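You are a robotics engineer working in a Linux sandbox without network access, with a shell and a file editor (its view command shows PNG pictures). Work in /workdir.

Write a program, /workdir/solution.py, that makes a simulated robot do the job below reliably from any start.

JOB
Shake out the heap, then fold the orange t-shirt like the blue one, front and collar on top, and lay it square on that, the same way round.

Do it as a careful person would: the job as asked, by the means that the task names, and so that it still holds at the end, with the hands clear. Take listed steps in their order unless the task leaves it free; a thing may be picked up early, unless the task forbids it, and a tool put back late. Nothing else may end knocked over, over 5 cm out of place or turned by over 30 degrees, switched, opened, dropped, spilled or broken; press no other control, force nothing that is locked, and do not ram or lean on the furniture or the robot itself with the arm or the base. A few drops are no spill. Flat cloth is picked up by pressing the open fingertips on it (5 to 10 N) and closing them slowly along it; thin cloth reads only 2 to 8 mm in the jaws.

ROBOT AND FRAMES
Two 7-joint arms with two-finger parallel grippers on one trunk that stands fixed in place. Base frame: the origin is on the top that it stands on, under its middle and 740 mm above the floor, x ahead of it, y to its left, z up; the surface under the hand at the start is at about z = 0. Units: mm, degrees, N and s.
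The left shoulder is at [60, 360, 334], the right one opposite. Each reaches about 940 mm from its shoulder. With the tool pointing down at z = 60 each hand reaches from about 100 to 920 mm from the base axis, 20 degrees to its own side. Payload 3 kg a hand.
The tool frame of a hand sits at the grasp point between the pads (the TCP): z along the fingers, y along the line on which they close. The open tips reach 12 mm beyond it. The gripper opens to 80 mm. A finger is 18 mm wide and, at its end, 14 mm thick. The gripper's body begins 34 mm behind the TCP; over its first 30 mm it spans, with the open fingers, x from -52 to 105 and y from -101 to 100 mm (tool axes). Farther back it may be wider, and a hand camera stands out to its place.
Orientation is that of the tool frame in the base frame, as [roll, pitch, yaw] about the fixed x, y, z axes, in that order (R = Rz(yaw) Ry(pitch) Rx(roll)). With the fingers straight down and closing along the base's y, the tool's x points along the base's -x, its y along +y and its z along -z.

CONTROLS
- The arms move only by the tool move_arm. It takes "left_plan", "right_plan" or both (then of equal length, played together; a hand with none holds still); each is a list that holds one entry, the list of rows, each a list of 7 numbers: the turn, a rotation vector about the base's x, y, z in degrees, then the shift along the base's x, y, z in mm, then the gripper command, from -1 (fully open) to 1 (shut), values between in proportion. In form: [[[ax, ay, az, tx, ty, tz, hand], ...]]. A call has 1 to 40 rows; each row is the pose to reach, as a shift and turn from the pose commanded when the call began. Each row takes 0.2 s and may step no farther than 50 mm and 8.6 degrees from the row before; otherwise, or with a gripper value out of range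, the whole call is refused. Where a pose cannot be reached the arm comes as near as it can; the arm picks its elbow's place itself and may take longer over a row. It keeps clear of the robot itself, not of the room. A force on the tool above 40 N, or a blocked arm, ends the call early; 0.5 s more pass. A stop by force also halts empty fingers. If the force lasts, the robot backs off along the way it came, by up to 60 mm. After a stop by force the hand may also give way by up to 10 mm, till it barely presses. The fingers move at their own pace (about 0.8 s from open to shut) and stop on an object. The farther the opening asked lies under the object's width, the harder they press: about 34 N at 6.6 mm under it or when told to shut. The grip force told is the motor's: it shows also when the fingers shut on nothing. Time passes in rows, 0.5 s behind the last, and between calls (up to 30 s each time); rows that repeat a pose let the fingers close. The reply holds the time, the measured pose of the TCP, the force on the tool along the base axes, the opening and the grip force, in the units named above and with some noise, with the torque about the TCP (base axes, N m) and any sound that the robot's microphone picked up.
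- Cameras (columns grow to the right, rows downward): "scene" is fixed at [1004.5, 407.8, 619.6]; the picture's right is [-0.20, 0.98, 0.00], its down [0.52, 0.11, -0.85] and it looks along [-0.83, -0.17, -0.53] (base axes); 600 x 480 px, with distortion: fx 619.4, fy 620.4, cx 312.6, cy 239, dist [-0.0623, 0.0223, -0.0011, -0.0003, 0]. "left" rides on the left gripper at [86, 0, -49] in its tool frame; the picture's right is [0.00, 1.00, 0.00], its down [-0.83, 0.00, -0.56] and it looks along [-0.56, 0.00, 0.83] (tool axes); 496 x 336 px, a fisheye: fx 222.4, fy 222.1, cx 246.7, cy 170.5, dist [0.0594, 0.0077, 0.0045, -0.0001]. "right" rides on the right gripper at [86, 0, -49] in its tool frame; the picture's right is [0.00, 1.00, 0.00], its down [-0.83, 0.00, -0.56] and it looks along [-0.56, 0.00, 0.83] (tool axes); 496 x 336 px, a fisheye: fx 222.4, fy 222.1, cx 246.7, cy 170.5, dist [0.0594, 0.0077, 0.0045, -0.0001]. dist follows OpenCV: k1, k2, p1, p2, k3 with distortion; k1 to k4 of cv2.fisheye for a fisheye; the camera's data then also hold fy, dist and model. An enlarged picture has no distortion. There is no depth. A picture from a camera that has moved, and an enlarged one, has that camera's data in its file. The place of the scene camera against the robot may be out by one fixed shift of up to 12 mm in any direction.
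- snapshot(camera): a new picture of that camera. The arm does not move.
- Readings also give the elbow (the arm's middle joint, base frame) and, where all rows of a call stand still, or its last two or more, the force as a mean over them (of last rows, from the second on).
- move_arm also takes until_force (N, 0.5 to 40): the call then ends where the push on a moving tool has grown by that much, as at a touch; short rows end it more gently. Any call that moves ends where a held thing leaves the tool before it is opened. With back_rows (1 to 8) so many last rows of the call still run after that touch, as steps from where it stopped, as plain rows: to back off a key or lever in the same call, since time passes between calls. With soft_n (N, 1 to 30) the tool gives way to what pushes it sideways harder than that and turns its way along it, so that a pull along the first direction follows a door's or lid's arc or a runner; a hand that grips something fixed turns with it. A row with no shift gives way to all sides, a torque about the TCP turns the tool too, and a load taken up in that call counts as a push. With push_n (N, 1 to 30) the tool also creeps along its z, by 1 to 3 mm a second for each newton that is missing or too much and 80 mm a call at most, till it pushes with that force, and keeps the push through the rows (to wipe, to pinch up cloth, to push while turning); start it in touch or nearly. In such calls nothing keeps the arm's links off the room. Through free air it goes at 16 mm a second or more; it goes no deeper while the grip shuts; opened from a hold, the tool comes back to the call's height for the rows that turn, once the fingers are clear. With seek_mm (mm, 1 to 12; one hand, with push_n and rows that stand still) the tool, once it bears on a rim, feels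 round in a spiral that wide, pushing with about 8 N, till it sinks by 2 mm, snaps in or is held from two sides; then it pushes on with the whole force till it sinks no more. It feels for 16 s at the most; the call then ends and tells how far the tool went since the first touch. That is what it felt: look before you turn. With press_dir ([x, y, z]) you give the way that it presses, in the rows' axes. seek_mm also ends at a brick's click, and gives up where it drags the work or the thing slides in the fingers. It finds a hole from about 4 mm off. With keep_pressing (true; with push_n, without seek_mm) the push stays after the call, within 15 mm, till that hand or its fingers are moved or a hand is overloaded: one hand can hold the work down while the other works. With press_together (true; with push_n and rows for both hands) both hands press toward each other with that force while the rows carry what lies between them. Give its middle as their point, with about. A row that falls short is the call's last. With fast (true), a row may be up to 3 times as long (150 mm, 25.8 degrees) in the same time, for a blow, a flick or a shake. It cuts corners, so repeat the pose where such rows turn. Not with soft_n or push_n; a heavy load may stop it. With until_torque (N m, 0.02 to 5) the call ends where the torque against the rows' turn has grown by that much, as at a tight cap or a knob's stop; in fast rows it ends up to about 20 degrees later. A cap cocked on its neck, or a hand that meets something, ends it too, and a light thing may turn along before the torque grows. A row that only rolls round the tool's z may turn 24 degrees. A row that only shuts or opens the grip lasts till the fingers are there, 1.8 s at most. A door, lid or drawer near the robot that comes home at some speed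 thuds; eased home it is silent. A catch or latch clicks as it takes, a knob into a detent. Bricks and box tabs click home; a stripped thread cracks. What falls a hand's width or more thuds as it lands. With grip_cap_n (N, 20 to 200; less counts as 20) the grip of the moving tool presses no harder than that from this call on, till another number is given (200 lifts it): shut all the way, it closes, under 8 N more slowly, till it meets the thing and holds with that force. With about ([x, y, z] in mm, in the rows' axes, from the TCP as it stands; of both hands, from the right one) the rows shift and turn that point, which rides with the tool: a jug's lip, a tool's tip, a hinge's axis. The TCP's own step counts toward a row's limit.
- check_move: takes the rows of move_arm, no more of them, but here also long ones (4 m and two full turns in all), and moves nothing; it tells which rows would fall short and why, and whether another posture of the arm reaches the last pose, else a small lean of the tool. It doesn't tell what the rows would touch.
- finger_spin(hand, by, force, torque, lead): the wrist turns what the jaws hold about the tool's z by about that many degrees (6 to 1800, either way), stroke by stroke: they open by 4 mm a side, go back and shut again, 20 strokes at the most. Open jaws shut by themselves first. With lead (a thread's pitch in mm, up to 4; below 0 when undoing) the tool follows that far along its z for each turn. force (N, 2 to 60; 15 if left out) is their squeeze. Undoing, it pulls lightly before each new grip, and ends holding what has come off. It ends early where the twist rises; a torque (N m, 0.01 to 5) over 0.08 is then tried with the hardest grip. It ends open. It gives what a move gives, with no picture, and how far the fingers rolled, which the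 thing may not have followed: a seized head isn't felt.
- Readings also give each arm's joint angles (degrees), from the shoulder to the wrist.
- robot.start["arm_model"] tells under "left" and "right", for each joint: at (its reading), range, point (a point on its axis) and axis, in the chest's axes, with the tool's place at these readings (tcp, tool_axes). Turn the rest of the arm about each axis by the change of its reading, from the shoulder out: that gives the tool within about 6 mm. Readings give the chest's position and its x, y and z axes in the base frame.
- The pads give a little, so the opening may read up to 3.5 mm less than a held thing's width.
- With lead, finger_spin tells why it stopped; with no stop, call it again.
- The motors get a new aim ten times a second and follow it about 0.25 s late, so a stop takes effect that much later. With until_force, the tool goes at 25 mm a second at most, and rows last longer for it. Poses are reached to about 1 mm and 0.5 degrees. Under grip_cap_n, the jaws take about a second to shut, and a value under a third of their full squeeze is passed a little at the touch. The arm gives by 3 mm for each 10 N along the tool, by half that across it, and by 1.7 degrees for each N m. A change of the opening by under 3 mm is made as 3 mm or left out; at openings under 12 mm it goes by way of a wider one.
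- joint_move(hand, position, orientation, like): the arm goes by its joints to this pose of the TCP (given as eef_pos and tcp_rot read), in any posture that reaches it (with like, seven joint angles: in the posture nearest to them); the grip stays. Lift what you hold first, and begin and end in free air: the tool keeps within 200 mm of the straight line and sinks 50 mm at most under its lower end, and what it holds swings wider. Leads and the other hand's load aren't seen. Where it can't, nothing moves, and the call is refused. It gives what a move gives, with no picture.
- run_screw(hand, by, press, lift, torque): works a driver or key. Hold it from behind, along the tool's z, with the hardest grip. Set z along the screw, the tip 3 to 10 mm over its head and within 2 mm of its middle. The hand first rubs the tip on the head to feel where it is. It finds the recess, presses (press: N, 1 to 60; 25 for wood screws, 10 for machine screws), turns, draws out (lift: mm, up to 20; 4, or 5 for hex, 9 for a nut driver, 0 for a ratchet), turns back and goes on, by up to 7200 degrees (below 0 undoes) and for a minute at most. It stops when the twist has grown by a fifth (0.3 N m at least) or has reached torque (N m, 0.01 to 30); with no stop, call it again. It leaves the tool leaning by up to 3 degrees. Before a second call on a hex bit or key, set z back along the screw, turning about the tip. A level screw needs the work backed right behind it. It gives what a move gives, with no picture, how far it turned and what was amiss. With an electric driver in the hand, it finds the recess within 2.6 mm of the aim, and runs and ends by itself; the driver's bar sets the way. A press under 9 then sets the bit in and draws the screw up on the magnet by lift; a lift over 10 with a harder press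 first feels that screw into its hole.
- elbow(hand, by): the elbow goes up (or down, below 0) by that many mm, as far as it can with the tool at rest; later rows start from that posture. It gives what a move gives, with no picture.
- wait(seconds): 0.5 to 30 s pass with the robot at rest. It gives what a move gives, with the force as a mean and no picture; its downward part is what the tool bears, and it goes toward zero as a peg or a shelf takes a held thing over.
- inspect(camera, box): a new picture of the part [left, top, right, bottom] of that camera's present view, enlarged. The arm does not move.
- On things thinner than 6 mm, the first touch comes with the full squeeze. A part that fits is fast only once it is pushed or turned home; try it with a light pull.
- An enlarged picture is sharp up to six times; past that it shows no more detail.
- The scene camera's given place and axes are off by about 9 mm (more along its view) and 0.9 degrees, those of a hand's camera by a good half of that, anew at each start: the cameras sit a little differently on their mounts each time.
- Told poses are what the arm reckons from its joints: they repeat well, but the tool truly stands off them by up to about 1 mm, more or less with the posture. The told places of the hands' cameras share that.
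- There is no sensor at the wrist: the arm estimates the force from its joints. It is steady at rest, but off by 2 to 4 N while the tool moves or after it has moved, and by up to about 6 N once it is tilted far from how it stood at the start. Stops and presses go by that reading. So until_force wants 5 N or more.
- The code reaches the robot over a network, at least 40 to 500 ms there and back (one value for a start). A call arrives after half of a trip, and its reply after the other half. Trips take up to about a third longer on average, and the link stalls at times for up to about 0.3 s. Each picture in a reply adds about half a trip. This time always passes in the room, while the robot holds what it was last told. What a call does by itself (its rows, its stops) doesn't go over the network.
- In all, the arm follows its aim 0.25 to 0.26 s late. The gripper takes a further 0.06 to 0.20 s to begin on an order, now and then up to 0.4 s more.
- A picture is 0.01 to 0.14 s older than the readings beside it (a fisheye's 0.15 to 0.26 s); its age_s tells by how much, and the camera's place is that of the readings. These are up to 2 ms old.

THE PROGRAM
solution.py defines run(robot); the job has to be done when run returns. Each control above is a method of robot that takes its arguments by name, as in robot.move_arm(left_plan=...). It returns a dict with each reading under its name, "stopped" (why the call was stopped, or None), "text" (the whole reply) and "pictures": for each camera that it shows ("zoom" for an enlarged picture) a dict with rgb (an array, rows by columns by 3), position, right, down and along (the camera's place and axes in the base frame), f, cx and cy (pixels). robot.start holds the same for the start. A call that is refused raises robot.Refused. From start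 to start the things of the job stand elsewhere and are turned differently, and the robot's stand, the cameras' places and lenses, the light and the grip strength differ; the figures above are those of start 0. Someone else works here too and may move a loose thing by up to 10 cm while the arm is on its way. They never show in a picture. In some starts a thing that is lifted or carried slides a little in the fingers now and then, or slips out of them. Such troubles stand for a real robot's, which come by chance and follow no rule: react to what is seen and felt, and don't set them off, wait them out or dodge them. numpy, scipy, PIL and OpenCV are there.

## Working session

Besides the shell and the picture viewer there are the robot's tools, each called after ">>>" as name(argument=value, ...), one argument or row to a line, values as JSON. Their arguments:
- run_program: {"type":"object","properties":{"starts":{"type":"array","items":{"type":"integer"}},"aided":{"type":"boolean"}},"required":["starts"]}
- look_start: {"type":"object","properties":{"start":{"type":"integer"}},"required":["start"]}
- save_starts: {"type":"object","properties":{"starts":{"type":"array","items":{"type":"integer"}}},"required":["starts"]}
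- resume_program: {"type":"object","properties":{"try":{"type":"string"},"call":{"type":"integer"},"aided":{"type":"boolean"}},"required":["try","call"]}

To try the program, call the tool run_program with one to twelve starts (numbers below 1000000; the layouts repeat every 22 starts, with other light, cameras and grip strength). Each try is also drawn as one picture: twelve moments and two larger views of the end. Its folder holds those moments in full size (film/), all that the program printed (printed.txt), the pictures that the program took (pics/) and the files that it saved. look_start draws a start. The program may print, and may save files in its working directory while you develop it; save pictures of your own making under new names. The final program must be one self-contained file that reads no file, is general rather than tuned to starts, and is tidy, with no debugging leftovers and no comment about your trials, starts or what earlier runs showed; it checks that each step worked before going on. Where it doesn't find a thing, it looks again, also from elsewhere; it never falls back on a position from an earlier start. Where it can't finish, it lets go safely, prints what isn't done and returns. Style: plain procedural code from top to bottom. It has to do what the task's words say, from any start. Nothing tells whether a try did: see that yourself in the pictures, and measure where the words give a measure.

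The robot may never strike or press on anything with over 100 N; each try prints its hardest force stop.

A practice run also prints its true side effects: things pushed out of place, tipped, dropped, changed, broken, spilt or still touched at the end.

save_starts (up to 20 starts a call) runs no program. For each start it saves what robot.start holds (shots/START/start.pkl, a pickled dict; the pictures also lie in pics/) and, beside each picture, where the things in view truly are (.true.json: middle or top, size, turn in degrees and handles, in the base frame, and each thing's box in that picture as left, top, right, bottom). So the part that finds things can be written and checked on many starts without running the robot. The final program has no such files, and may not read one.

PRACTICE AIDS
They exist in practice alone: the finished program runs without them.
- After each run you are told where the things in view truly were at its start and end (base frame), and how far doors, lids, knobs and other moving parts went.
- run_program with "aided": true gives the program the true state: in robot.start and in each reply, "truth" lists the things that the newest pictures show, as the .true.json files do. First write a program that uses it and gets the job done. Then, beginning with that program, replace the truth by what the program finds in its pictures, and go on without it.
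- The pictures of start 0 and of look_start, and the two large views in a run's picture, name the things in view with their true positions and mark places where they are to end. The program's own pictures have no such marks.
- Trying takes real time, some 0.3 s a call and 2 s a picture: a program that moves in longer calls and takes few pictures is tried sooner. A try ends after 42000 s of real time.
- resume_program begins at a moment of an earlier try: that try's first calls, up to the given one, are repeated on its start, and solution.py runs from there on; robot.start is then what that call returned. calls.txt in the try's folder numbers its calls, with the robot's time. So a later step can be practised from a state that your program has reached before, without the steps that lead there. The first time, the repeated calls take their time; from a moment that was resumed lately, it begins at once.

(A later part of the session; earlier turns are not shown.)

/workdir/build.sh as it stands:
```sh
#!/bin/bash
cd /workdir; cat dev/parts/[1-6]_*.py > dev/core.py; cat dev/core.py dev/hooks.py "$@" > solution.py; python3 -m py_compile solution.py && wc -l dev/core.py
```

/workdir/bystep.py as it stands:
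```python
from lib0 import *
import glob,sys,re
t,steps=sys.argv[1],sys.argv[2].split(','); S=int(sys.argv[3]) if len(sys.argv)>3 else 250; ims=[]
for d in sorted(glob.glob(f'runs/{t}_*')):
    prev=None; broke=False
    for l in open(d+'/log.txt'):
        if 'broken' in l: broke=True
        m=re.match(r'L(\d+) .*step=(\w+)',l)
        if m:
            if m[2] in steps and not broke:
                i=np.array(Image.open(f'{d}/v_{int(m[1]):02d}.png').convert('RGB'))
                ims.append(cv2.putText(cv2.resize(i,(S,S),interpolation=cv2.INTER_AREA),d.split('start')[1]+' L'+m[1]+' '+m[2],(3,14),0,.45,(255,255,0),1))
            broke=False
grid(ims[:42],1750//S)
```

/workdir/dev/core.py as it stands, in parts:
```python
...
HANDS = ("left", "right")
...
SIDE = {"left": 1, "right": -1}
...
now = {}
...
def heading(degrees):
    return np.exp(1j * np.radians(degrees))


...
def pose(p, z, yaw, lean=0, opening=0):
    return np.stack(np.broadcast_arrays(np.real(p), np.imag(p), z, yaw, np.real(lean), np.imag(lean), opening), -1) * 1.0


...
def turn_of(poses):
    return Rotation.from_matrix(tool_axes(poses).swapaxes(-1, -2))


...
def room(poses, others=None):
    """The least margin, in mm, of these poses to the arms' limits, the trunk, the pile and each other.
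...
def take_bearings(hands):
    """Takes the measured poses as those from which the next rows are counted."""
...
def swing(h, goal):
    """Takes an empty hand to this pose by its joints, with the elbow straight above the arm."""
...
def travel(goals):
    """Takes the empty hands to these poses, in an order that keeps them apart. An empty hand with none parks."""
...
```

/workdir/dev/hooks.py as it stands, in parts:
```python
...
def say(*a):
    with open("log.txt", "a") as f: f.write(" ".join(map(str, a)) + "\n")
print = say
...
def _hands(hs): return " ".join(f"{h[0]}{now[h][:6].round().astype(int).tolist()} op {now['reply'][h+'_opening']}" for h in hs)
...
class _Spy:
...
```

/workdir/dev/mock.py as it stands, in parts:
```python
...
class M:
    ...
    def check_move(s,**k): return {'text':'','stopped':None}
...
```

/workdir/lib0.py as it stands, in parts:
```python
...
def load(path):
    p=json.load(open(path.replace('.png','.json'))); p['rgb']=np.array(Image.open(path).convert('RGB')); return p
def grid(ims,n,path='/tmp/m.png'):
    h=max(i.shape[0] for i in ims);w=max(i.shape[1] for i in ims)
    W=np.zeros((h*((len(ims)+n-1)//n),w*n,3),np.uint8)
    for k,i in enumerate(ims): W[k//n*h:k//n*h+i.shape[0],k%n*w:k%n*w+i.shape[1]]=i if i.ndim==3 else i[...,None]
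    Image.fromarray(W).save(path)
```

View /tmp/m.png

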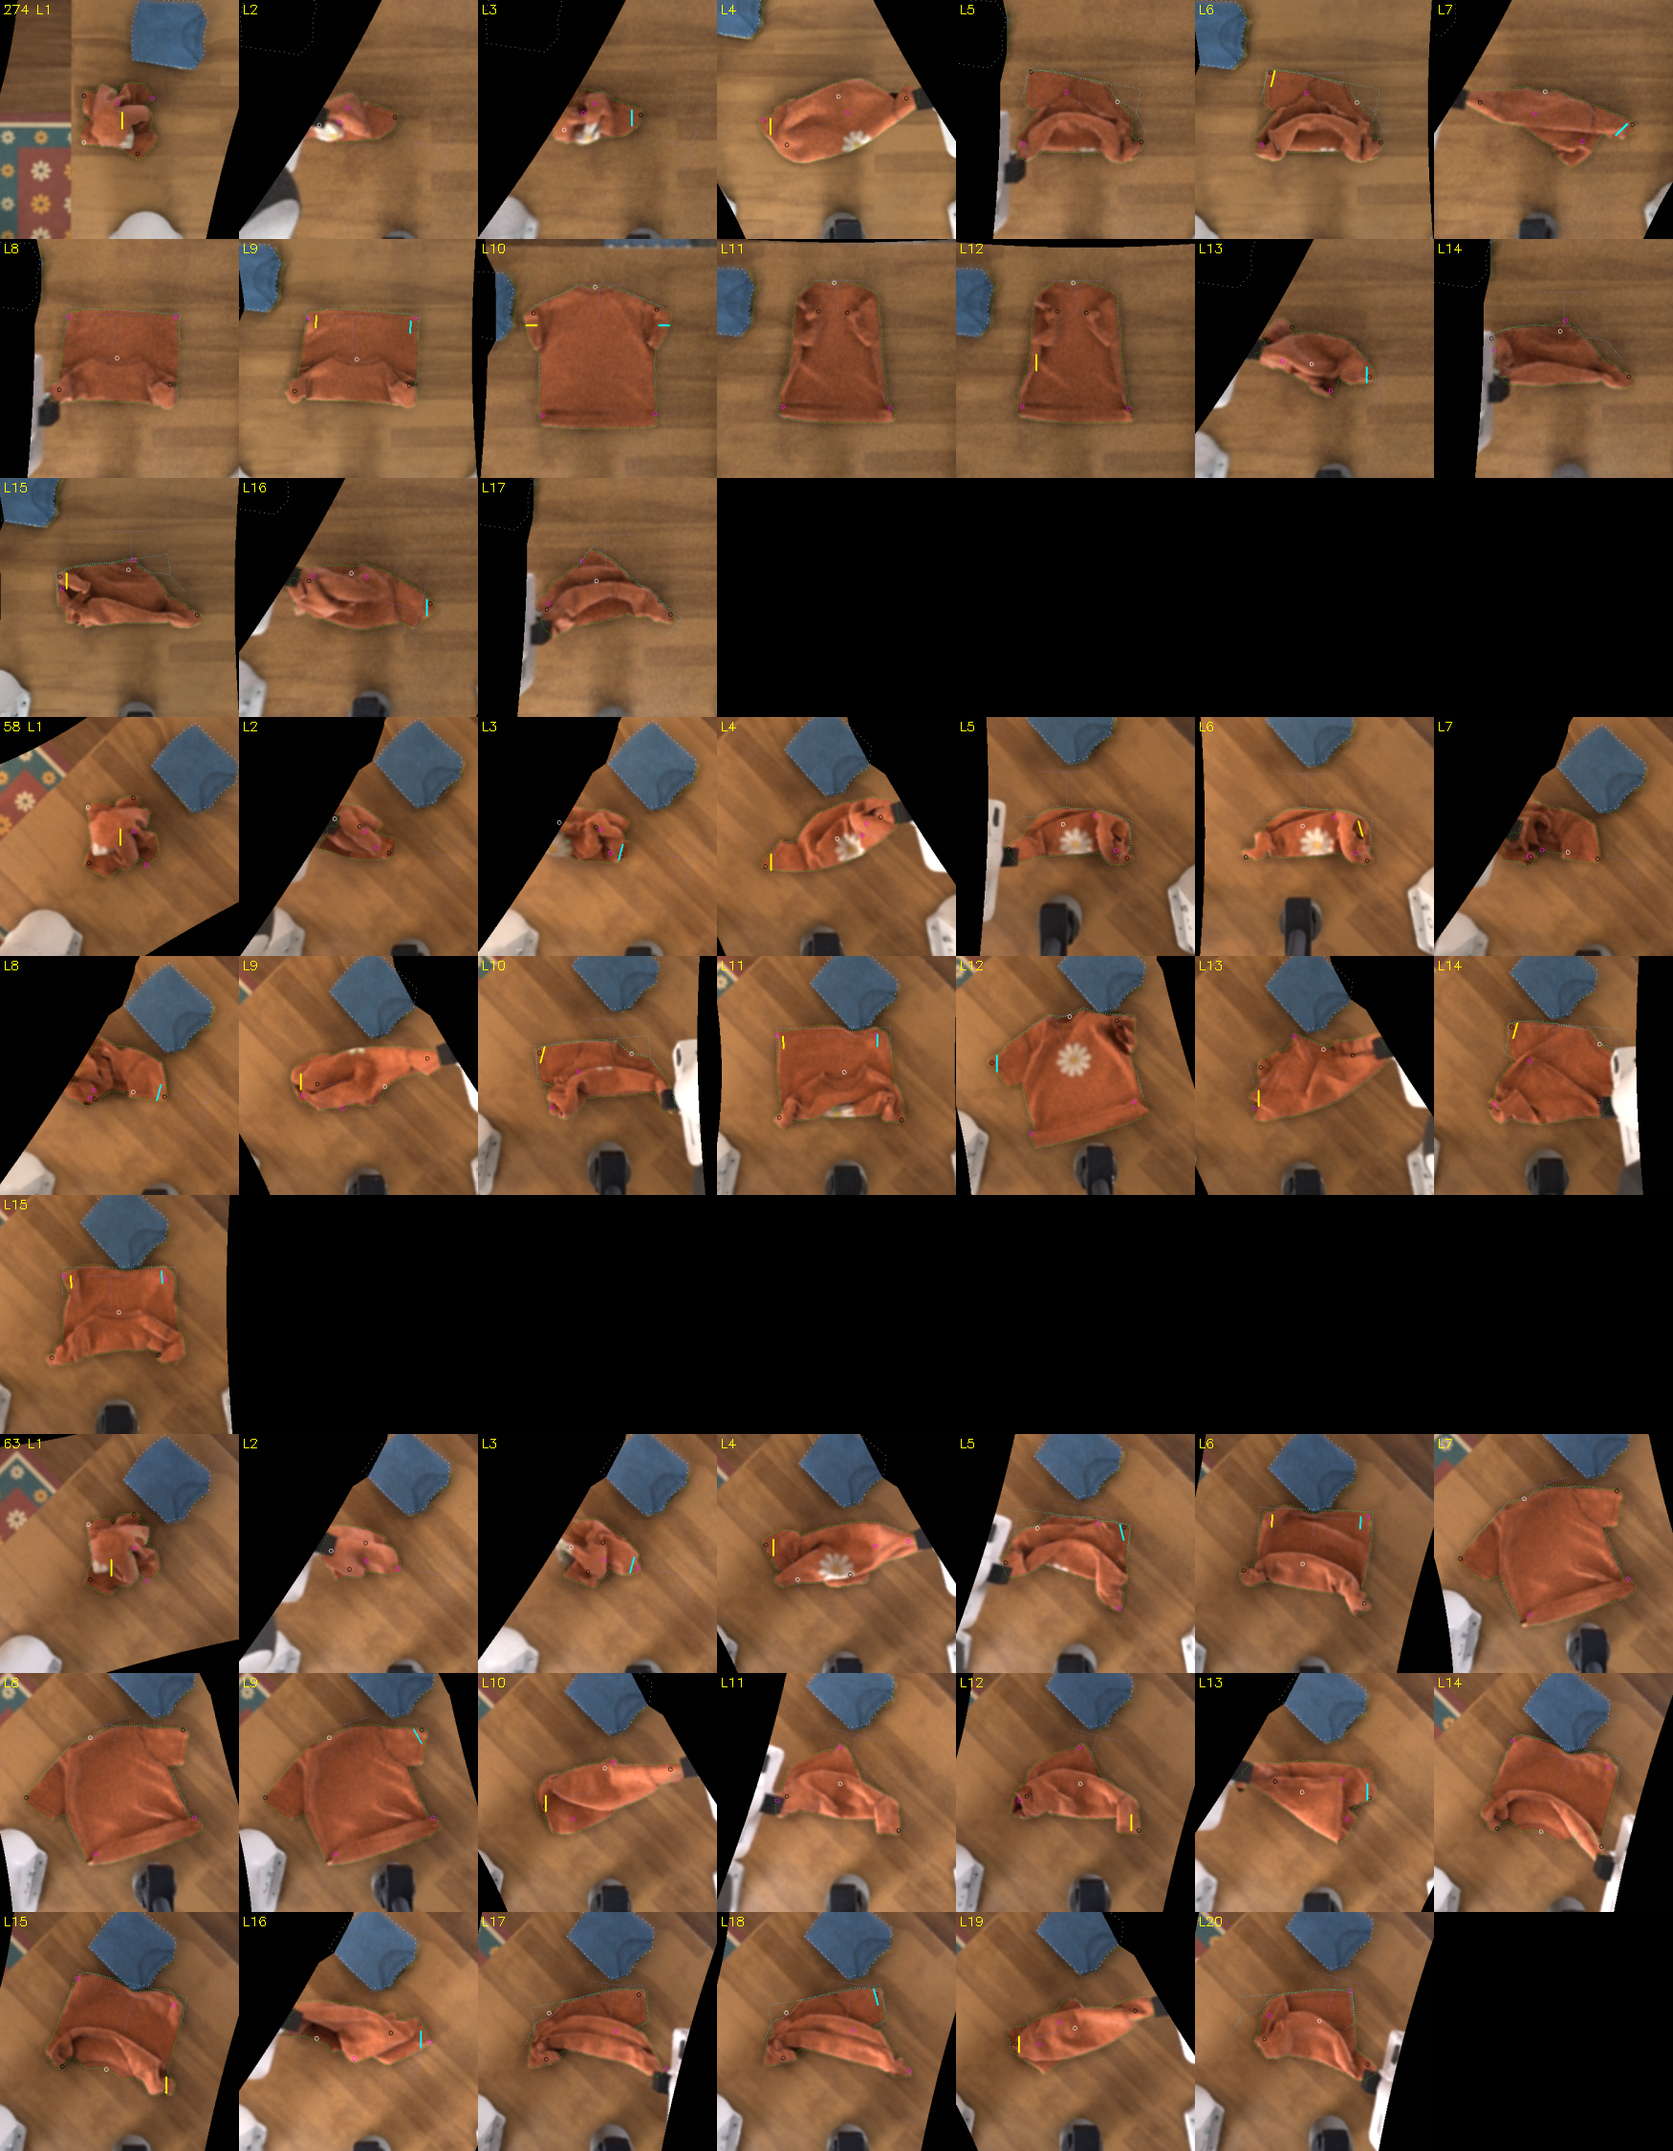

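```bash
cd /workdir; sed -n 20,32p runs/029_start56/calls.txt | cut -c1-400; ls runs/029_start56 | head -30; grep -hE 'REFUSED|off |broken' runs/029_*/log.txt | cut -c1-200
```

```text
20 40.0 s joint_move
21 45.3 s move_arm
22 46.4 s move_arm
23 49.2 s move_arm
24 56.9 s move_arm
25 59.8 s move_arm
26 61.2 s wait
27 62.4 s move_arm
28 63.8 s wait
29 65.0 s move_arm
30 68.4 s joint_move
31 70.6 s joint_move
32 72.0 s wait
calls.txt
film
film.png
log.txt
pics
printed.txt
s_01.pkl
s_02.pkl
s_03.pkl
s_04.pkl
s_05.pkl
s_06.pkl
s_07.pkl
s_08.pkl
s_09.pkl
s_10.pkl
s_11.pkl
s_12.pkl
s_13.pkl
s_14.pkl
s_15.pkl
s_16.pkl
solution.py
v_01.png
v_02.png
v_03.png
v_04.png
v_05.png
v_06.png
v_07.png
step broken off: the sleeves do not lie folded
   REFUSED joint_move it found no way there; nothing moved [264.4583258815139, -249.47816029211475, 148.4]
step broken off: the sleeves do not lie folded
   REFUSED joint_move it found no way there; nothing moved [270.30387381212444, -280.85736779711243, 148.4]
step broken off: the sleeves do not lie folded
   REFUSED joint_move it found no way there; nothing moved [589.2257049156408, -78.2935961180528, 149.9]
step broken off: a hand fell short
   REFUSED joint_move it found no way there; nothing moved [400.0, 500.0, 340.0]
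step broken off: the sleeves do not lie folded
   elbow off left 133 [318.0, 175.0, 405.0, -98.0, 0.0, 0.0, 0.0] [67.7, -49.3, -24.0, 146.4, -18.2, 81.3, -42.8]
step broken off: the sleeves do not lie folded
   REFUSED joint_move it found no way there; nothing moved [258.8704104398835, 309.17974247877396, 148.4]
   elbow off right 152 [294.0, 129.0, 30.0, 192.0, 0.0, 0.0, 0.0] [19.0, 42.5, 41.7, 123.1, -53.3, 34.1, -92.4]
   wrist off right [294.0, 129.0, 30.0, 192.0, 0.0, 0.0, 0.0] [19.0, 42.5, 41.7, 123.1, -53.3, 34.1, -92.4]
   elbow off left 258 [350.0, 202.0, 17.0, -74.0, -3.0, 10.0, 28.0] [125.1, -43.2, -125.7, 155.8, -102.8, 24.7, 19.2]
   wrist off left [350.0, 202.0, 17.0, -74.0, -3.0, 10.0, 28.0] [125.1, -43.2, -125.7, 155.8, -102.8, 24.7, 19.2]
step broken off: no room for the move
   REFUSED joint_move it found no way there; nothing moved [246.17131232340475, -242.20305785140724, 148.4]
step broken off: the sleeves do not lie folded
   REFUSED joint_move it found no way there; nothing moved [252.1492468754046, 241.91238826313034, 148.4]
step broken off: the sleeves do not lie folded
step broken off: the left hand holds no cloth
   wrist off right [269.0, -197.0, 17.0, 90.0, 0.0, 12.0, 40.0] [37.3, 13.4, -6.3, 166.7, -54.7, 10.6, -4.3]
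   REFUSED joint_move it found no way there; nothing moved [176.18965663913733, -56.388328044318996, 462.35182409245897]
   REFUSED joint_move it found no way there; nothing moved [287.5, 287.5, 148.4]
step broken off: a hand fell short
step broken off: a hand fell short
   REFUSED joint_move it found no way there; nothing moved [248.50653653681107, 244.72261464195188, 148.4]
step broken off: a sleeve is out of reach
step broken off: a sleeve is out of reach
```

```bash
cd /workdir; cut -c1-200 runs/029_start46/log.txt; grep -A12 'step=sleeve' runs/029_start49/log.txt | cut -c1-220
```

```text
survey t=20 c=15 (550.6920160101116-368.0045291763219j) ('(313,-497)@133', 40, [521.0, 260.0, 255.0, 798.0], [[2.3, -3.1, -9.6, 0.8, -0.3, -0.4], [6.3, -4.4, 5.3, -0.3, 0.1, 0.4]])
   pile (316,-499)@133 []
L1 t=30 c=19 real=39 step=start mid (551,-363) area 26 print 1156 whole True held []
   pinch t=42 c=23 r[552, -318, 22, 90, 0, 0] op 6.9 [z23.4 F4 STOP 6.9]
   laid line (250,121)@105 t=52 c=26 r[320, -140, 150, 105, 0, 0] op 6.7
L2 t=55 c=29 real=385 step=line mid (327,-126) area 14 print 462 whole False held ['right']
L3 t=62 c=33 real=441 step=line mid (325,-130) area 19 print 1338 whole False held []
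   pinch t=74 c=37 l[328, -42, 15, -90, 0, 0] op 5.0 [z16.4 F2 5.0]
   laid line (250,-121)@-105 t=83 c=40 l[320, 140, 150, -105, 0, 0] op 5.0
L4 t=86 c=43 real=637 step=line mid (277,-27) area 38 print 4150 whole True held ['left']
   pinch t=102 c=47 r[226, -189, 17, 90, 0, 19] op 4.1 [z18.4 F3 4.1]
   laid tips (465,0)@0 t=112 c=50 l[275, 130, 100, -90, 0, 0] op 5.0 r[275, -130, 100, 90, 0, 0] op 3.6
L5 t=118 c=54 real=963 step=tips mid (366,-32) area 58 print 2156 whole False held ['right']
   fit 70 0.71 (470,-65)@-15
   fit 79 0.62 (431,-161)@-38
   fit 78 0.51 (482,84)@15
L6 t=128 c=59 real=1006 step=tips mid (363,-36) area 61 print 2031 whole True held []
   fit 70 0.89 (468,-71)@-15
   pinch t=146 c=66 l[442, 58, 14, -102, 0, 0] op 3.6 r[393, -177, 15, 78, 0, 0] op 3.8 [z15.5 F3 3.6] [z15.9 F0 3.8]
   laid hem (630,-30)@0 t=158 c=69 l[290, 98, 22, -90, 0, 0] op 3.6 r[290, -158, 22, 90, 0, 0] op 3.6
L7 t=167 c=74 real=1229 step=hem mid (441,-23) area 105 print 0 whole True held []
   fit 87 0.99 (619,-7)@3
   top (-11,23)@3 True [[182, 176, 165], [192, 210, 199]]
   pinch t=181 c=79 l[513, 132, 15, -177, 0, 0] op 4.1 [z16.6 F4 4.1]
   release t=183 c=80 l[512, 54, 30, -177, 0, 0] op 4.1
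   pinch t=198 c=86 r[527, -189, 15, 3, 0, 0] op 2.0 [z15.8 F0 2.0]
   release t=200 c=87 r[517, -44, 30, 3, 0, 0] op 2.0
   pile (312,-494)@133 []
L8 t=204 c=91 real=1399 step=sleeve mid (429,-17) area 80 print 0 whole True held []
   widths [[109, 107, 103], [107, 111, 111]] (620,-6)@1
   REFUSED joint_move it found no way there; nothing moved [589.2257049156408, -78.2935961180528, 149.9]
step broken off: a hand fell short
   recover t=211 c=93 l[586, 65, 150, -88, 0, 10] op 30.0 r[530, -38, 365, 28, 15, -3] op 26.9 []
   REFUSED joint_move it found no way there; nothing moved [400.0, 500.0, 340.0]
L9 t=217 c=98 real=1410 step=foldedX mid (428,-17) area 80 print 0 whole True held []
   fit 87 0.52 (620,-2)@-1
   top (-10,28)@-1 False [[94, 99, 101], [114, 120, 120]]
   pinch t=233 c=103 l[508, 77, 16, -90, 0, 0] op 8.3 [z17.2 F7 8.3]
   laid line (250,-121)@-105 t=244 c=106 l[320, 140, 150, -105, 0, 0] op 7.6
L10 t=247 c=109 real=1621 step=line mid (276,62) area 30 print 119 whole False held ['left']
   pinch t=259 c=113 r[202, -66, 16, 90, 0, 0] op 4.2 [z16.9 F5 4.2]
   laid tips (465,0)@0 t=267 c=116 l[275, 130, 100, -90, 0, 0] op 2.7 r[275, -130, 100, 90, 0, 0] op 4.1
L11 t=273 c=120 real=1884 step=tips mid (326,-2) area 46 print 0 whole True held ['left']
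   fit 70 0.69 (414,12)@5
   fit 79 0.49 (411,-151)@-20
   fit 78 0.90 (385,107)@32
   pinch t=286 c=124 r[398, -115, 15, 105, 0, 0] op 4.2 [z16.1 F1 4.2]
   laid tips (465,0)@0 t=293 c=127 l[275, 130, 100, -90, 0, 0] op 2.7 r[275, -130, 100, 90, 0, 0] op 4.2
L12 t=302 c=132 real=2111 step=tips mid (349,9) area 61 print 0 whole True held []
   fit 70 0.83 (460,14)@-1
   pinch t=320 c=139 l[401, 138, 15, -89, 0, 0] op 3.2 r[407, -105, 15, 91, 0, 0] op 3.5 [z15.9 F0 3.2] [z15.8 F2 3.5]
   laid hem (630,-30)@0 t=330 c=142 l[290, 98, 22, -90, 0, 0] op 3.2 r[290, -158, 22, 90, 0, 0] op 3.4
L13 t=339 c=147 real=2310 step=hem mid (442,-30) area 102 print 0 whole True held []
   fit 87 0.88 (624,-28)@0
   top (-6,2)@0 True [[185, 177, 165], [144, 194, 183]]
   pinch t=355 c=152 l[523, 117, 15, -180, 0, 0] op 3.4 [z16.3 F5 3.4]
   release t=357 c=153 l[520, 37, 30, -180, 0, 0] op 3.2
   pinch t=372 c=159 r[525, -190, 16, 0, 0, 0] op 2.2 [z17.4 F4 2.2]
   release t=374 c=160 r[520, -76, 30, 0, 0, 0] op 2.2
L14 t=378 c=164 real=2479 step=sleeve mid (433,-35) area 85 print 0 whole True held []
step broken off: the sleeves do not lie folded
   recover t=378 c=164 l[400, 500, 340, -60, 0, 0] op 30.2 r[504, -30, 463, 0, 22, 0] op 30.2 ['[z17.4 F4', '2.2]']
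Traceback (most recent call last):
  File "solution.py", line 1262, in run
    try: _run(_Spy(robot))
         ~~~~^^^^^^^^^^^^^
  File "solution.py", line 1146, in run
    if advance():
       ~~~~~~~^^
  File "solution.py", line 1172, in g
    if before: before(*a, **k)
               ~~~~~~^^^^^^^^^
  File "solution.py", line 1248, in _before_adv
    if now["reply"]["time"] - now["robot"].start["time"] > LIMIT: raise SystemError("dev time limit")
                                                                  ^^^^^^^^^^^^^^^^^^^^^^^^^^^^^^^^^^^
SystemError: dev time limit

end t=382 c=165 real=2480
L14 t=352 c=147 real=2367 step=sleeve mid (218,94) area 78 print 0 whole True held []
   widths [[105, 109, 114], [106, 105, 105]] (402,141)@16
   elbow off left 258 [350.0, 202.0, 17.0, -74.0, -3.0, 10.0, 28.0] [125.1, -43.2, -125.7, 155.8, -102.8, 24.7, 19.2]
   wrist off left [350.0, 202.0, 17.0, -74.0, -3.0, 10.0, 28.0] [125.1, -43.2, -125.7, 155.8, -102.8, 24.7, 19.2]
step broken off: no room for the move
   recover t=372 c=152 l[336, 198, 17, -74, -3, 10] op 3.7 r[388, 63, 57, 106, 3, -10] op 27.2 ['[z17.9 F2', '3.7]']
Traceback (most recent call last):
  File "solution.py", line 1262, in run
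    try: _run(_Spy(robot))
         ~~~~^^^^^^^^^^^^^
  File "solution.py", line 1146, in run
    if advance():
       ~~~~~~~^^
```

```bash
cd /workdir; cat dev/e12.py; cat dev/e13.py; python3 - <<'EOF'
import pickle
AM=pickle.load(open('/workdir/shots/0/start.pkl','rb'))['arm_model']; print(AM['left']['range'])
EOF
python3 bystep.py 029 hem,sleeve 350
```

```text
def both(*pts):
    y = {h: S[h][1] for h in HANDS}
    return {h: [pose(x, y[h], z) for x, z in pts] for h in HANDS}


def iron(h, d, n=55):
    p, d = S[h][:2].copy(), unit(d)
    return [pose(*(p + 6 * d), gap=12), pose(*(p + 12 * d), gap=24), pose(), pose(*(p + 35 * d)), pose(*(p + n * d)), pose(z=80), pose(z=140)]


def run(robot):
    begin(robot)
    grab("left", (545, 177), (0, -1), 28)
    swing("left", np.array([540, 46]), 60, 28)
    let_go("left", (0, -1), 30, 8)
    grab("right", (545, -173), (0, 1), 28)
    swing("right", np.array([540, -44]), 60, 32)
    let_go("right", (0, 1), 30, 8)
    look([460, 0], "sl", "left")
    go({"left": [PARK["left"]]}, 100)
    grab2({"left": (626, 68), "right": (626, -66)}, (-1, 0), 28)
    go(both((585, 100), (520, 220), (420, 330), (380, 440)))
    log("hang", robot.inspect(camera="scene", box=[0, 100, 400, 420]))
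    go(both((300, 410), (300, 370), (400, 300), (470, 215), (500, 170)))
    log("mid", robot.inspect(camera="scene", box=[0, 160, 400, 480]))
    go(both((470, 185), (400, 165), (340, 110), (305, 40)))
    log("end")
    go({h: iron(h, (-1, 0), 60) + [pose(330)] for h in HANDS})
    look([460, 0], "half", "left")
    robot.inspect(camera="scene", box=[0, 300, 240, 480])
def run(robot):
    begin(robot)
    X = 2
    c, f = np.array([584.0, 299]), unit([0.087, 0.996])
    h = "left"
    if X == 2:
        grab(h, (458, 10), (-1, 0), 44, force=9)
        y0 = S[h][3]
        go({h: [pose(400, 10, 90), pose(340, 10, 200), pose(z=250), pose(*(c - f * 95), 250, y0 + 85)]})
        log("hang", robot.inspect(camera="scene", box=[0, 160, 400, 480]))
        go({h: [pose(*(c - f * 85), 205), pose(*(c - f * 10), 140), pose(*(c + f * 55), 68)]})
        log("laid")
        p = S[h][:2].copy()
        go({h: [pose(*(p + f * 10), gap=20), pose(*(p + f * 22), gap=44), pose(), pose(z=100), pose(z=180)]})
    look([560, 290], "done", "left")
    robot.inspect(camera="left", box=[148, 40, 348, 200])
[[-164.0, 164.0], [-99.0, 99.0], [-164.0, 164.0], [6.0, 174.0], [-164.0, 164.0], [-33.0, 179.0], [-209.0, 119.0]]
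```

View /tmp/m.png

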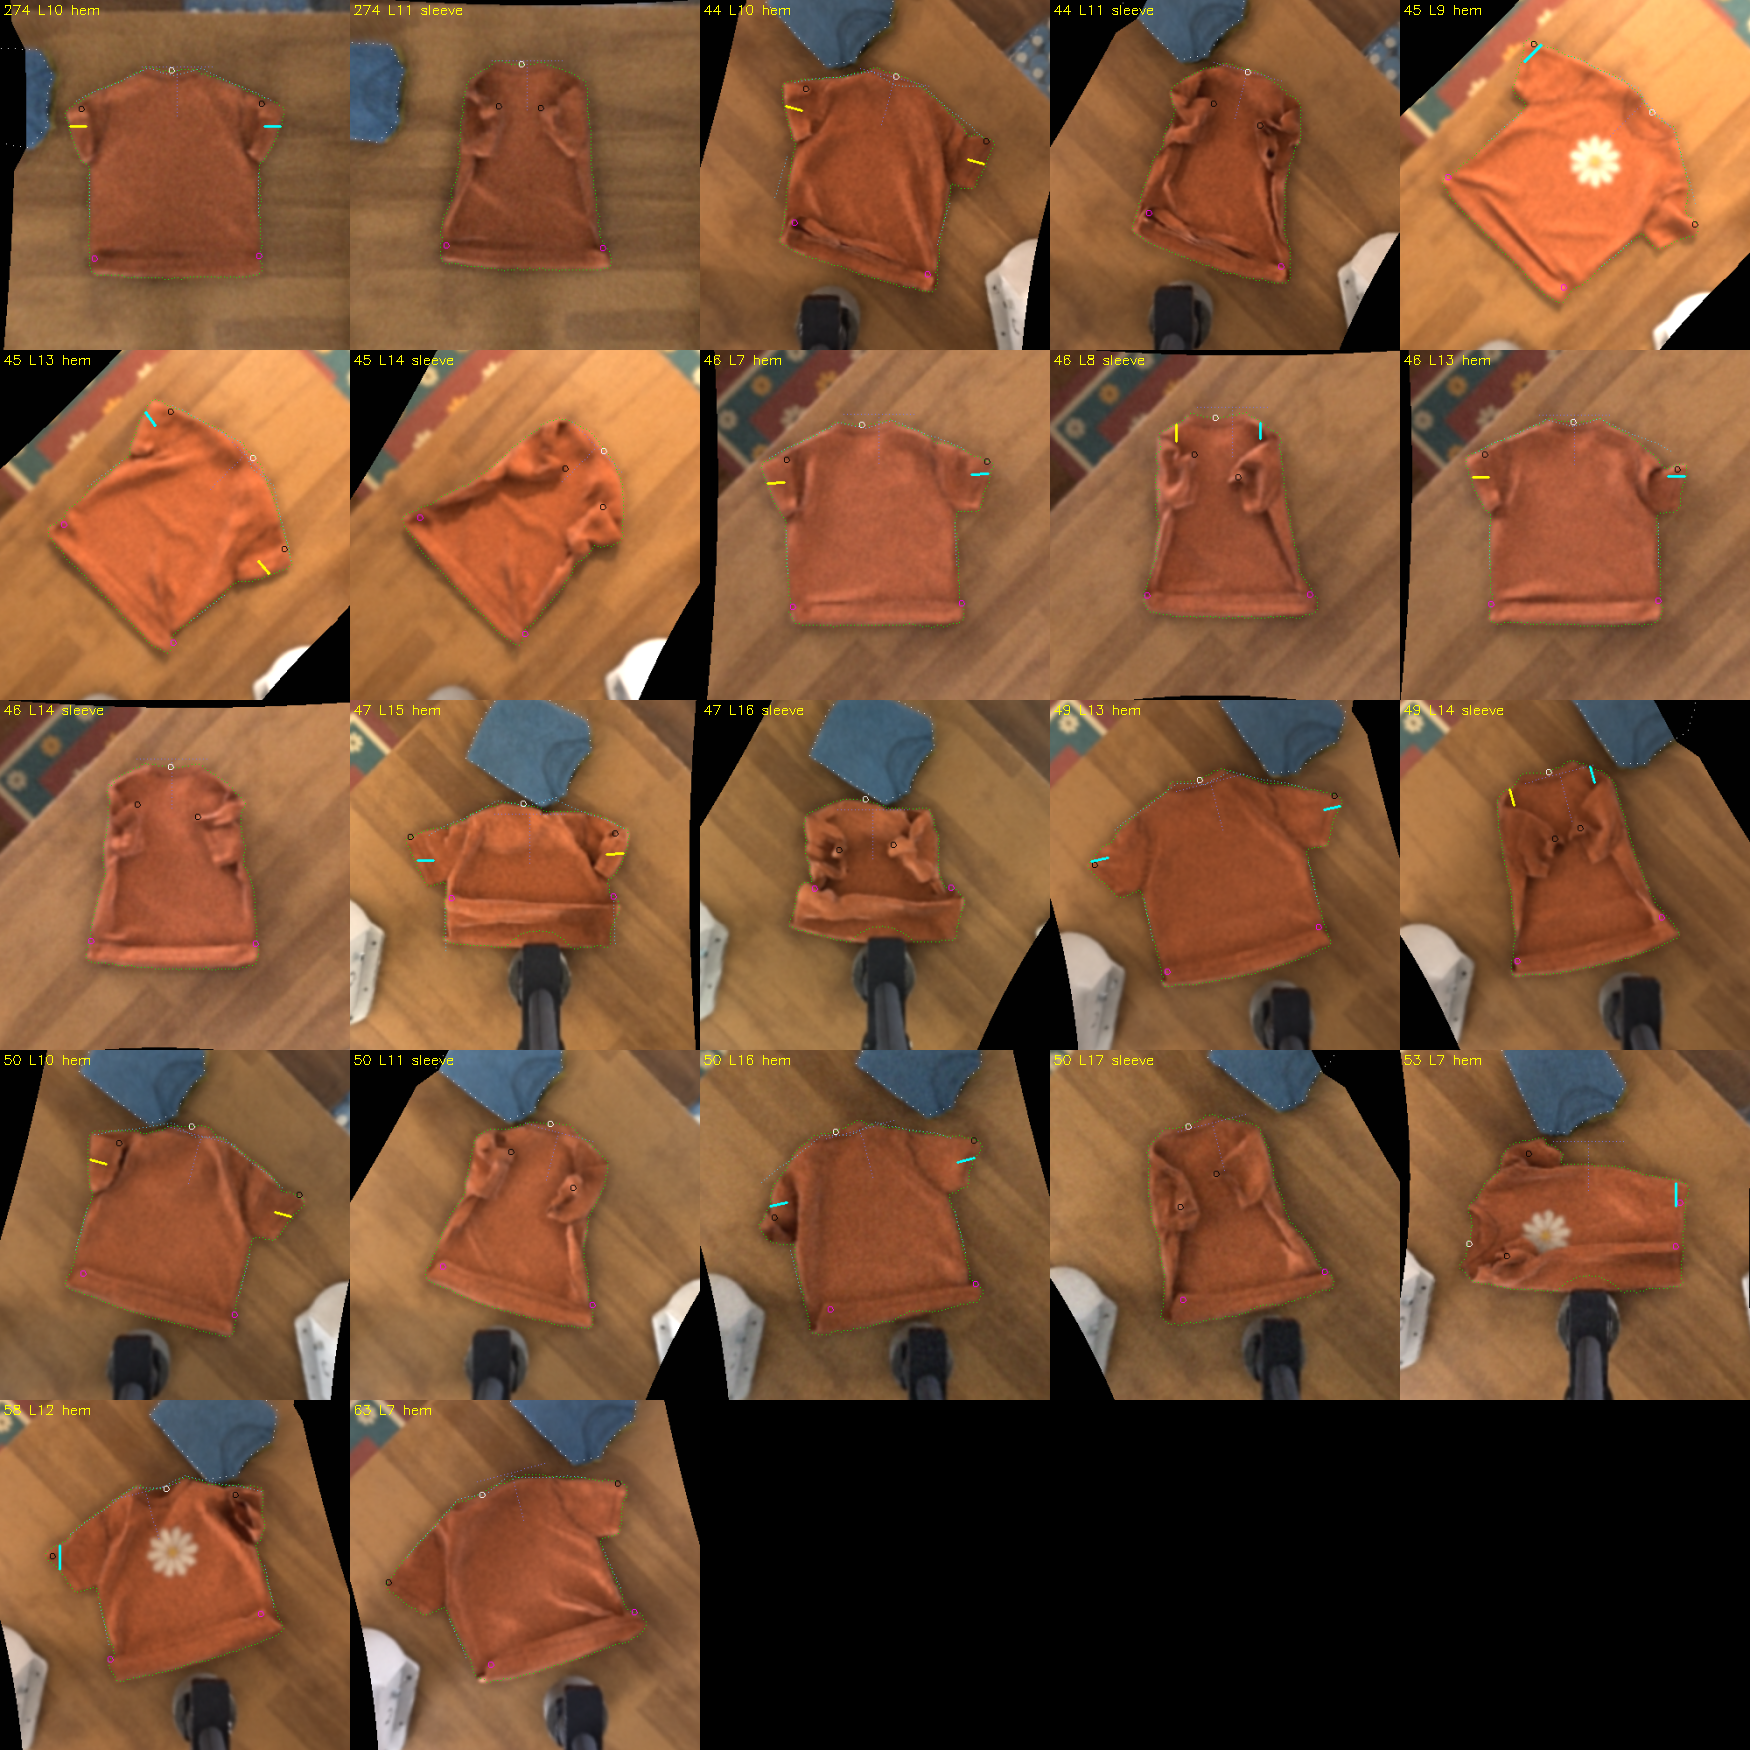

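```bash
cd /workdir; cat > dev/g1.py <<'EOF'

def plan(h, goals):
    goals = np.array(goals, ndmin=2)
    return [np.c_[(turn_of(goals) * turn_of(now[h]).inv()).as_rotvec(degrees=True), goals[:, :3] - now[h][:3], -np.ones(len(goals))].tolist()]
def run(robot):
    robot = _Spy(robot)
    now.update(robot=robot, reply=robot.start); take_bearings(HANDS)
    travel({})
    for mid, ang in ((590 + 0j, 90), (380 + 130j, 106), (250, 90), (600 + 90j, 45), (420, 140)):
        def P(span, lean, z=200):
            return {h: pose(mid + SIDE[h] * heading(ang) * span / 2, z, ang - 90 - 90 * SIDE[h], lean * SIDE[h] * heading(ang), 80) for h in HANDS}
        try: travel(P(340, 0))
        except RuntimeError as e: say("travel", e)
        say(mid, ang, "at", _hands(HANDS))
        for lean in (0, 10):
            spans = np.arange(300, 59, -10)
            r = robot.check_move(**{h + "_plan": plan(h, [P(s, lean)[h] for s in spans]) for h in HANDS})
            say(" lean", lean, r["text"][:420], "| model", [(s, round(float(room(P(s, lean))))) for s in (160, 140, 120, 100)])
        travel({})
    for park in ((400, 500), (364, 664), (300, 720)):
        swing("left", pose(park[0] + 1j * park[1], 340, -60, 0, 80)); swing("right", pose(400, 200, 90, 0, 80))
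        goals = [pose(288 + 1j * y, 460, 107, 0, 80) for y in range(0, 401, 20)]
        r = robot.check_move(right_plan=plan("right", goals))
        say(park, r["text"][:420], "| model", room({"right": np.array(goals)}, now).round())
        travel({})
EOF
./build.sh dev/g1.py
```

```text
1155 dev/core.py
```

>>> run_program(
  starts=[274],
  aided=true,
)

```text
start 274: the program ran to its end; ended at 85 s after 46 calls; force stops 0; side effects: none; picture: runs/030_start274/film.png
truly, at the start (base frame, mm): orange t-shirt middle [363.0, 434.0, 33.0], its own corners (two of the hem, then the upper outer ends) [[416.0, 344.0, 3.0], [404.0, 433.0, 1.0], [422.0, 515.0, 4.0], [277.0, 381.0, 1.0]], the middle of its top edge [305.0, 517.0, 11.0], 23% lying open; folded blue t-shirt middle [584.0, 299.0, 30.0], turned 175.0 degrees; folded yellow t-shirt middle [589.0, 294.0, 10.0], turned 172.0 degrees
truly, at the end (base frame, mm): orange t-shirt middle [363.0, 434.0, 33.0], its own corners (two of the hem, then the upper outer ends) [[416.0, 344.0, 3.0], [404.0, 433.0, 1.0], [422.0, 515.0, 4.0], [277.0, 381.0, 1.0]], the middle of its top edge [305.0, 517.0, 11.0], 23% lying open; folded blue t-shirt middle [584.0, 299.0, 30.0], turned 175.0 degrees; folded yellow t-shirt middle [589.0, 294.0, 10.0], turned 172.0 degrees
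```

```bash
cd /workdir; cat runs/030_*/log.txt | cut -c1-640
```

```text
(590+0j) 90 at l[590, 169, 199, -90, 0, 0] op 80.0 r[590, -172, 200, 90, 0, 0] op 80.0
 lean 0 every row is in reach | model [(160, 44), (140, 24), (120, 4), (100, -16)]
 lean 10 every row is in reach | model [(160, 102), (140, 82), (120, 62), (100, 42)]
(380+130j) 106 at l[333, 294, 200, -74, 6, 0] op 80.0 r[426, -33, 200, 106, 0, 0] op 80.0
 lean 0 every row is in reach | model [(160, 44), (140, 24), (120, 4), (100, -16)]
 lean 10 every row is in reach | model [(160, 37), (140, 49), (120, 61), (100, 42)]
250 90 at l[250, 170, 200, -90, 10, -2] op 80.0 r[250, -170, 200, 90, 10, 3] op 80.0
 lean 0 every row is in reach | model [(160, 44), (140, 24), (120, 4), (100, -16)]
 lean 10 every row is in reach | model [(160, 32), (140, 47), (120, 62), (100, 42)]
(600+90j) 45 at l[720, 211, 200, -135, 0, 0] op 80.0 r[479, -30, 200, 45, 0, 0] op 80.0
 lean 0 right hand would fall short: row 22 (row 22: the arm would meet the other arm; short by 5.0 mm and 0.0 degrees; no clear posture reaches the last pose from here; it does with the tool turned by [11.0, 11.0, 0.0] degrees about the base axes) | model [(160, 22), (140, 7), (120, -7), (100, -19)]
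 lean 10 every row is in reach | model [(160, 85), (140, 68), (120, 51), (100, 35)]
420 140 at l[290, 110, 200, -40, 0, 0] op 80.0 r[550, -109, 200, 140, 0, 0] op 80.0
 lean 0 every row is in reach | model [(160, 39), (140, 24), (120, 4), (100, -16)]
 lean 10 every row is in reach | model [(160, 101), (140, 82), (120, 62), (100, 42)]
(400, 500) right hand would fall short: row 16, 17, 18, 19, 20, 21 (row 16: the arm would meet the other arm; short by 13.0 mm and 0.0 degrees; no clear posture reaches the last pose from here) | model [146. 139. 133. 128. 124. 118. 112. 107. 103. 101.  95.  89.  85.  67.
  47.  32.  19.   7.  -2. -15. -27.]
(364, 664) right hand would fall short: row 18, 19, 20, 21 (row 18: the arm is stretched; short by 10.0 mm and 0.0 degrees; no clear posture reaches the last pose from here) | model [146. 139. 133. 128. 124. 118. 112. 107. 103. 101.  95.  89.  85.  83.
  52.  35.  33.  31.  44.  41.  36.]
(300, 720) right hand would fall short: row 18, 19, 20, 21 (row 18: the arm is stretched; short by 11.0 mm and 0.0 degrees; no clear posture reaches the last pose from here) | model [146. 139. 133. 128. 124. 118. 112. 107. 103. 101.  95.  89.  85.  83.
  52.  35.  33.  31.  44.  41.  36.]
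```

```bash
cd /workdir; ls runs/016_*/ runs/016_*/pics | head -40; grep -n -A22 'def grab(' dev/c6.py; python3 - <<'EOF'
from lib0 import *
import glob
fs=sorted(glob.glob('runs/016_*/*.png')); print(fs)
EOF
```

```text
runs/016_start186/:
calls.txt
film
film.png
log.txt
pics
printed.txt
solution.py
v_1sl.png
v_2half.png

runs/016_start186/pics:
079_left.json
079_left.png
087_zoom.json
087_zoom.png
090_zoom.json
090_zoom.png
096_left.json
096_left.png
097_zoom.json
097_zoom.png
31:def grab(h, edge, d, gap, out=2, top=0, force=7):
32-    """pinch across an edge; d points inward"""
33-    o = HANDS[h == "left"]
34-    if np.linalg.norm((S[o] - PARK[o])[:3]) > 20:
35-        go({o: [PARK[o]]}, 100)
36-    edge, d = np.array(edge, float), unit(d)
37-    c = edge + d * (gap / 2 - out)
38-    go({h: [pose(*c, 130, yaw_for(h, d), 0, 0, gap), pose(z=60 + top)]}, 100)
39-    go({h: [pose(z=35 + top), pose(z=24 + top)]})
40-    go({h: [pose()] * 4 + [pose(*(c + d * (gap - g) / 2), gap=g) for g in (gap * .7, max(gap * .4, 12), 0)] + [pose()]}, push_n=force)
41-    log("pinched")
42-    return edge + d * (gap - out)
43-
44-
45-def swing(h, q, hgt, z1=26, n=6):
46-    p = S[h][:2].copy()
47-    z0 = S[h][2]
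48-    go({h: [pose(*(p + (q - p) * (1 - np.cos(a)) / 2), z0 + (z1 - z0) * a / np.pi + hgt * np.sin(a)) for a in np.linspace(0, np.pi, n + 1)[1:]]})
49-    log("swung")
50-
51-
52-def let_go(h, d, gap=40, sweep=15):
53-    p = S[h][:2].copy()
['runs/016_start186/film.png', 'runs/016_start186/v_1sl.png', 'runs/016_start186/v_2half.png']
```

```bash
cd /workdir; python3 - <<'EOF'
from lib0 import *
ims=[np.array(Image.open(f).convert('RGB')) for f in ['runs/016_start186/v_1sl.png','runs/016_start186/v_2half.png','runs/016_start186/pics/087_zoom.png','runs/016_start186/pics/097_zoom.png']]
print([i.shape for i in ims])
grid([cv2.resize(i,(int(i.shape[1]*600/i.shape[0]),600))[:, :800] if False else cv2.resize(i,(700,600)) for i in ims],2)
EOF
```

```text
[(450, 450, 3), (450, 450, 3), (479, 600, 3), (479, 600, 3)]
```

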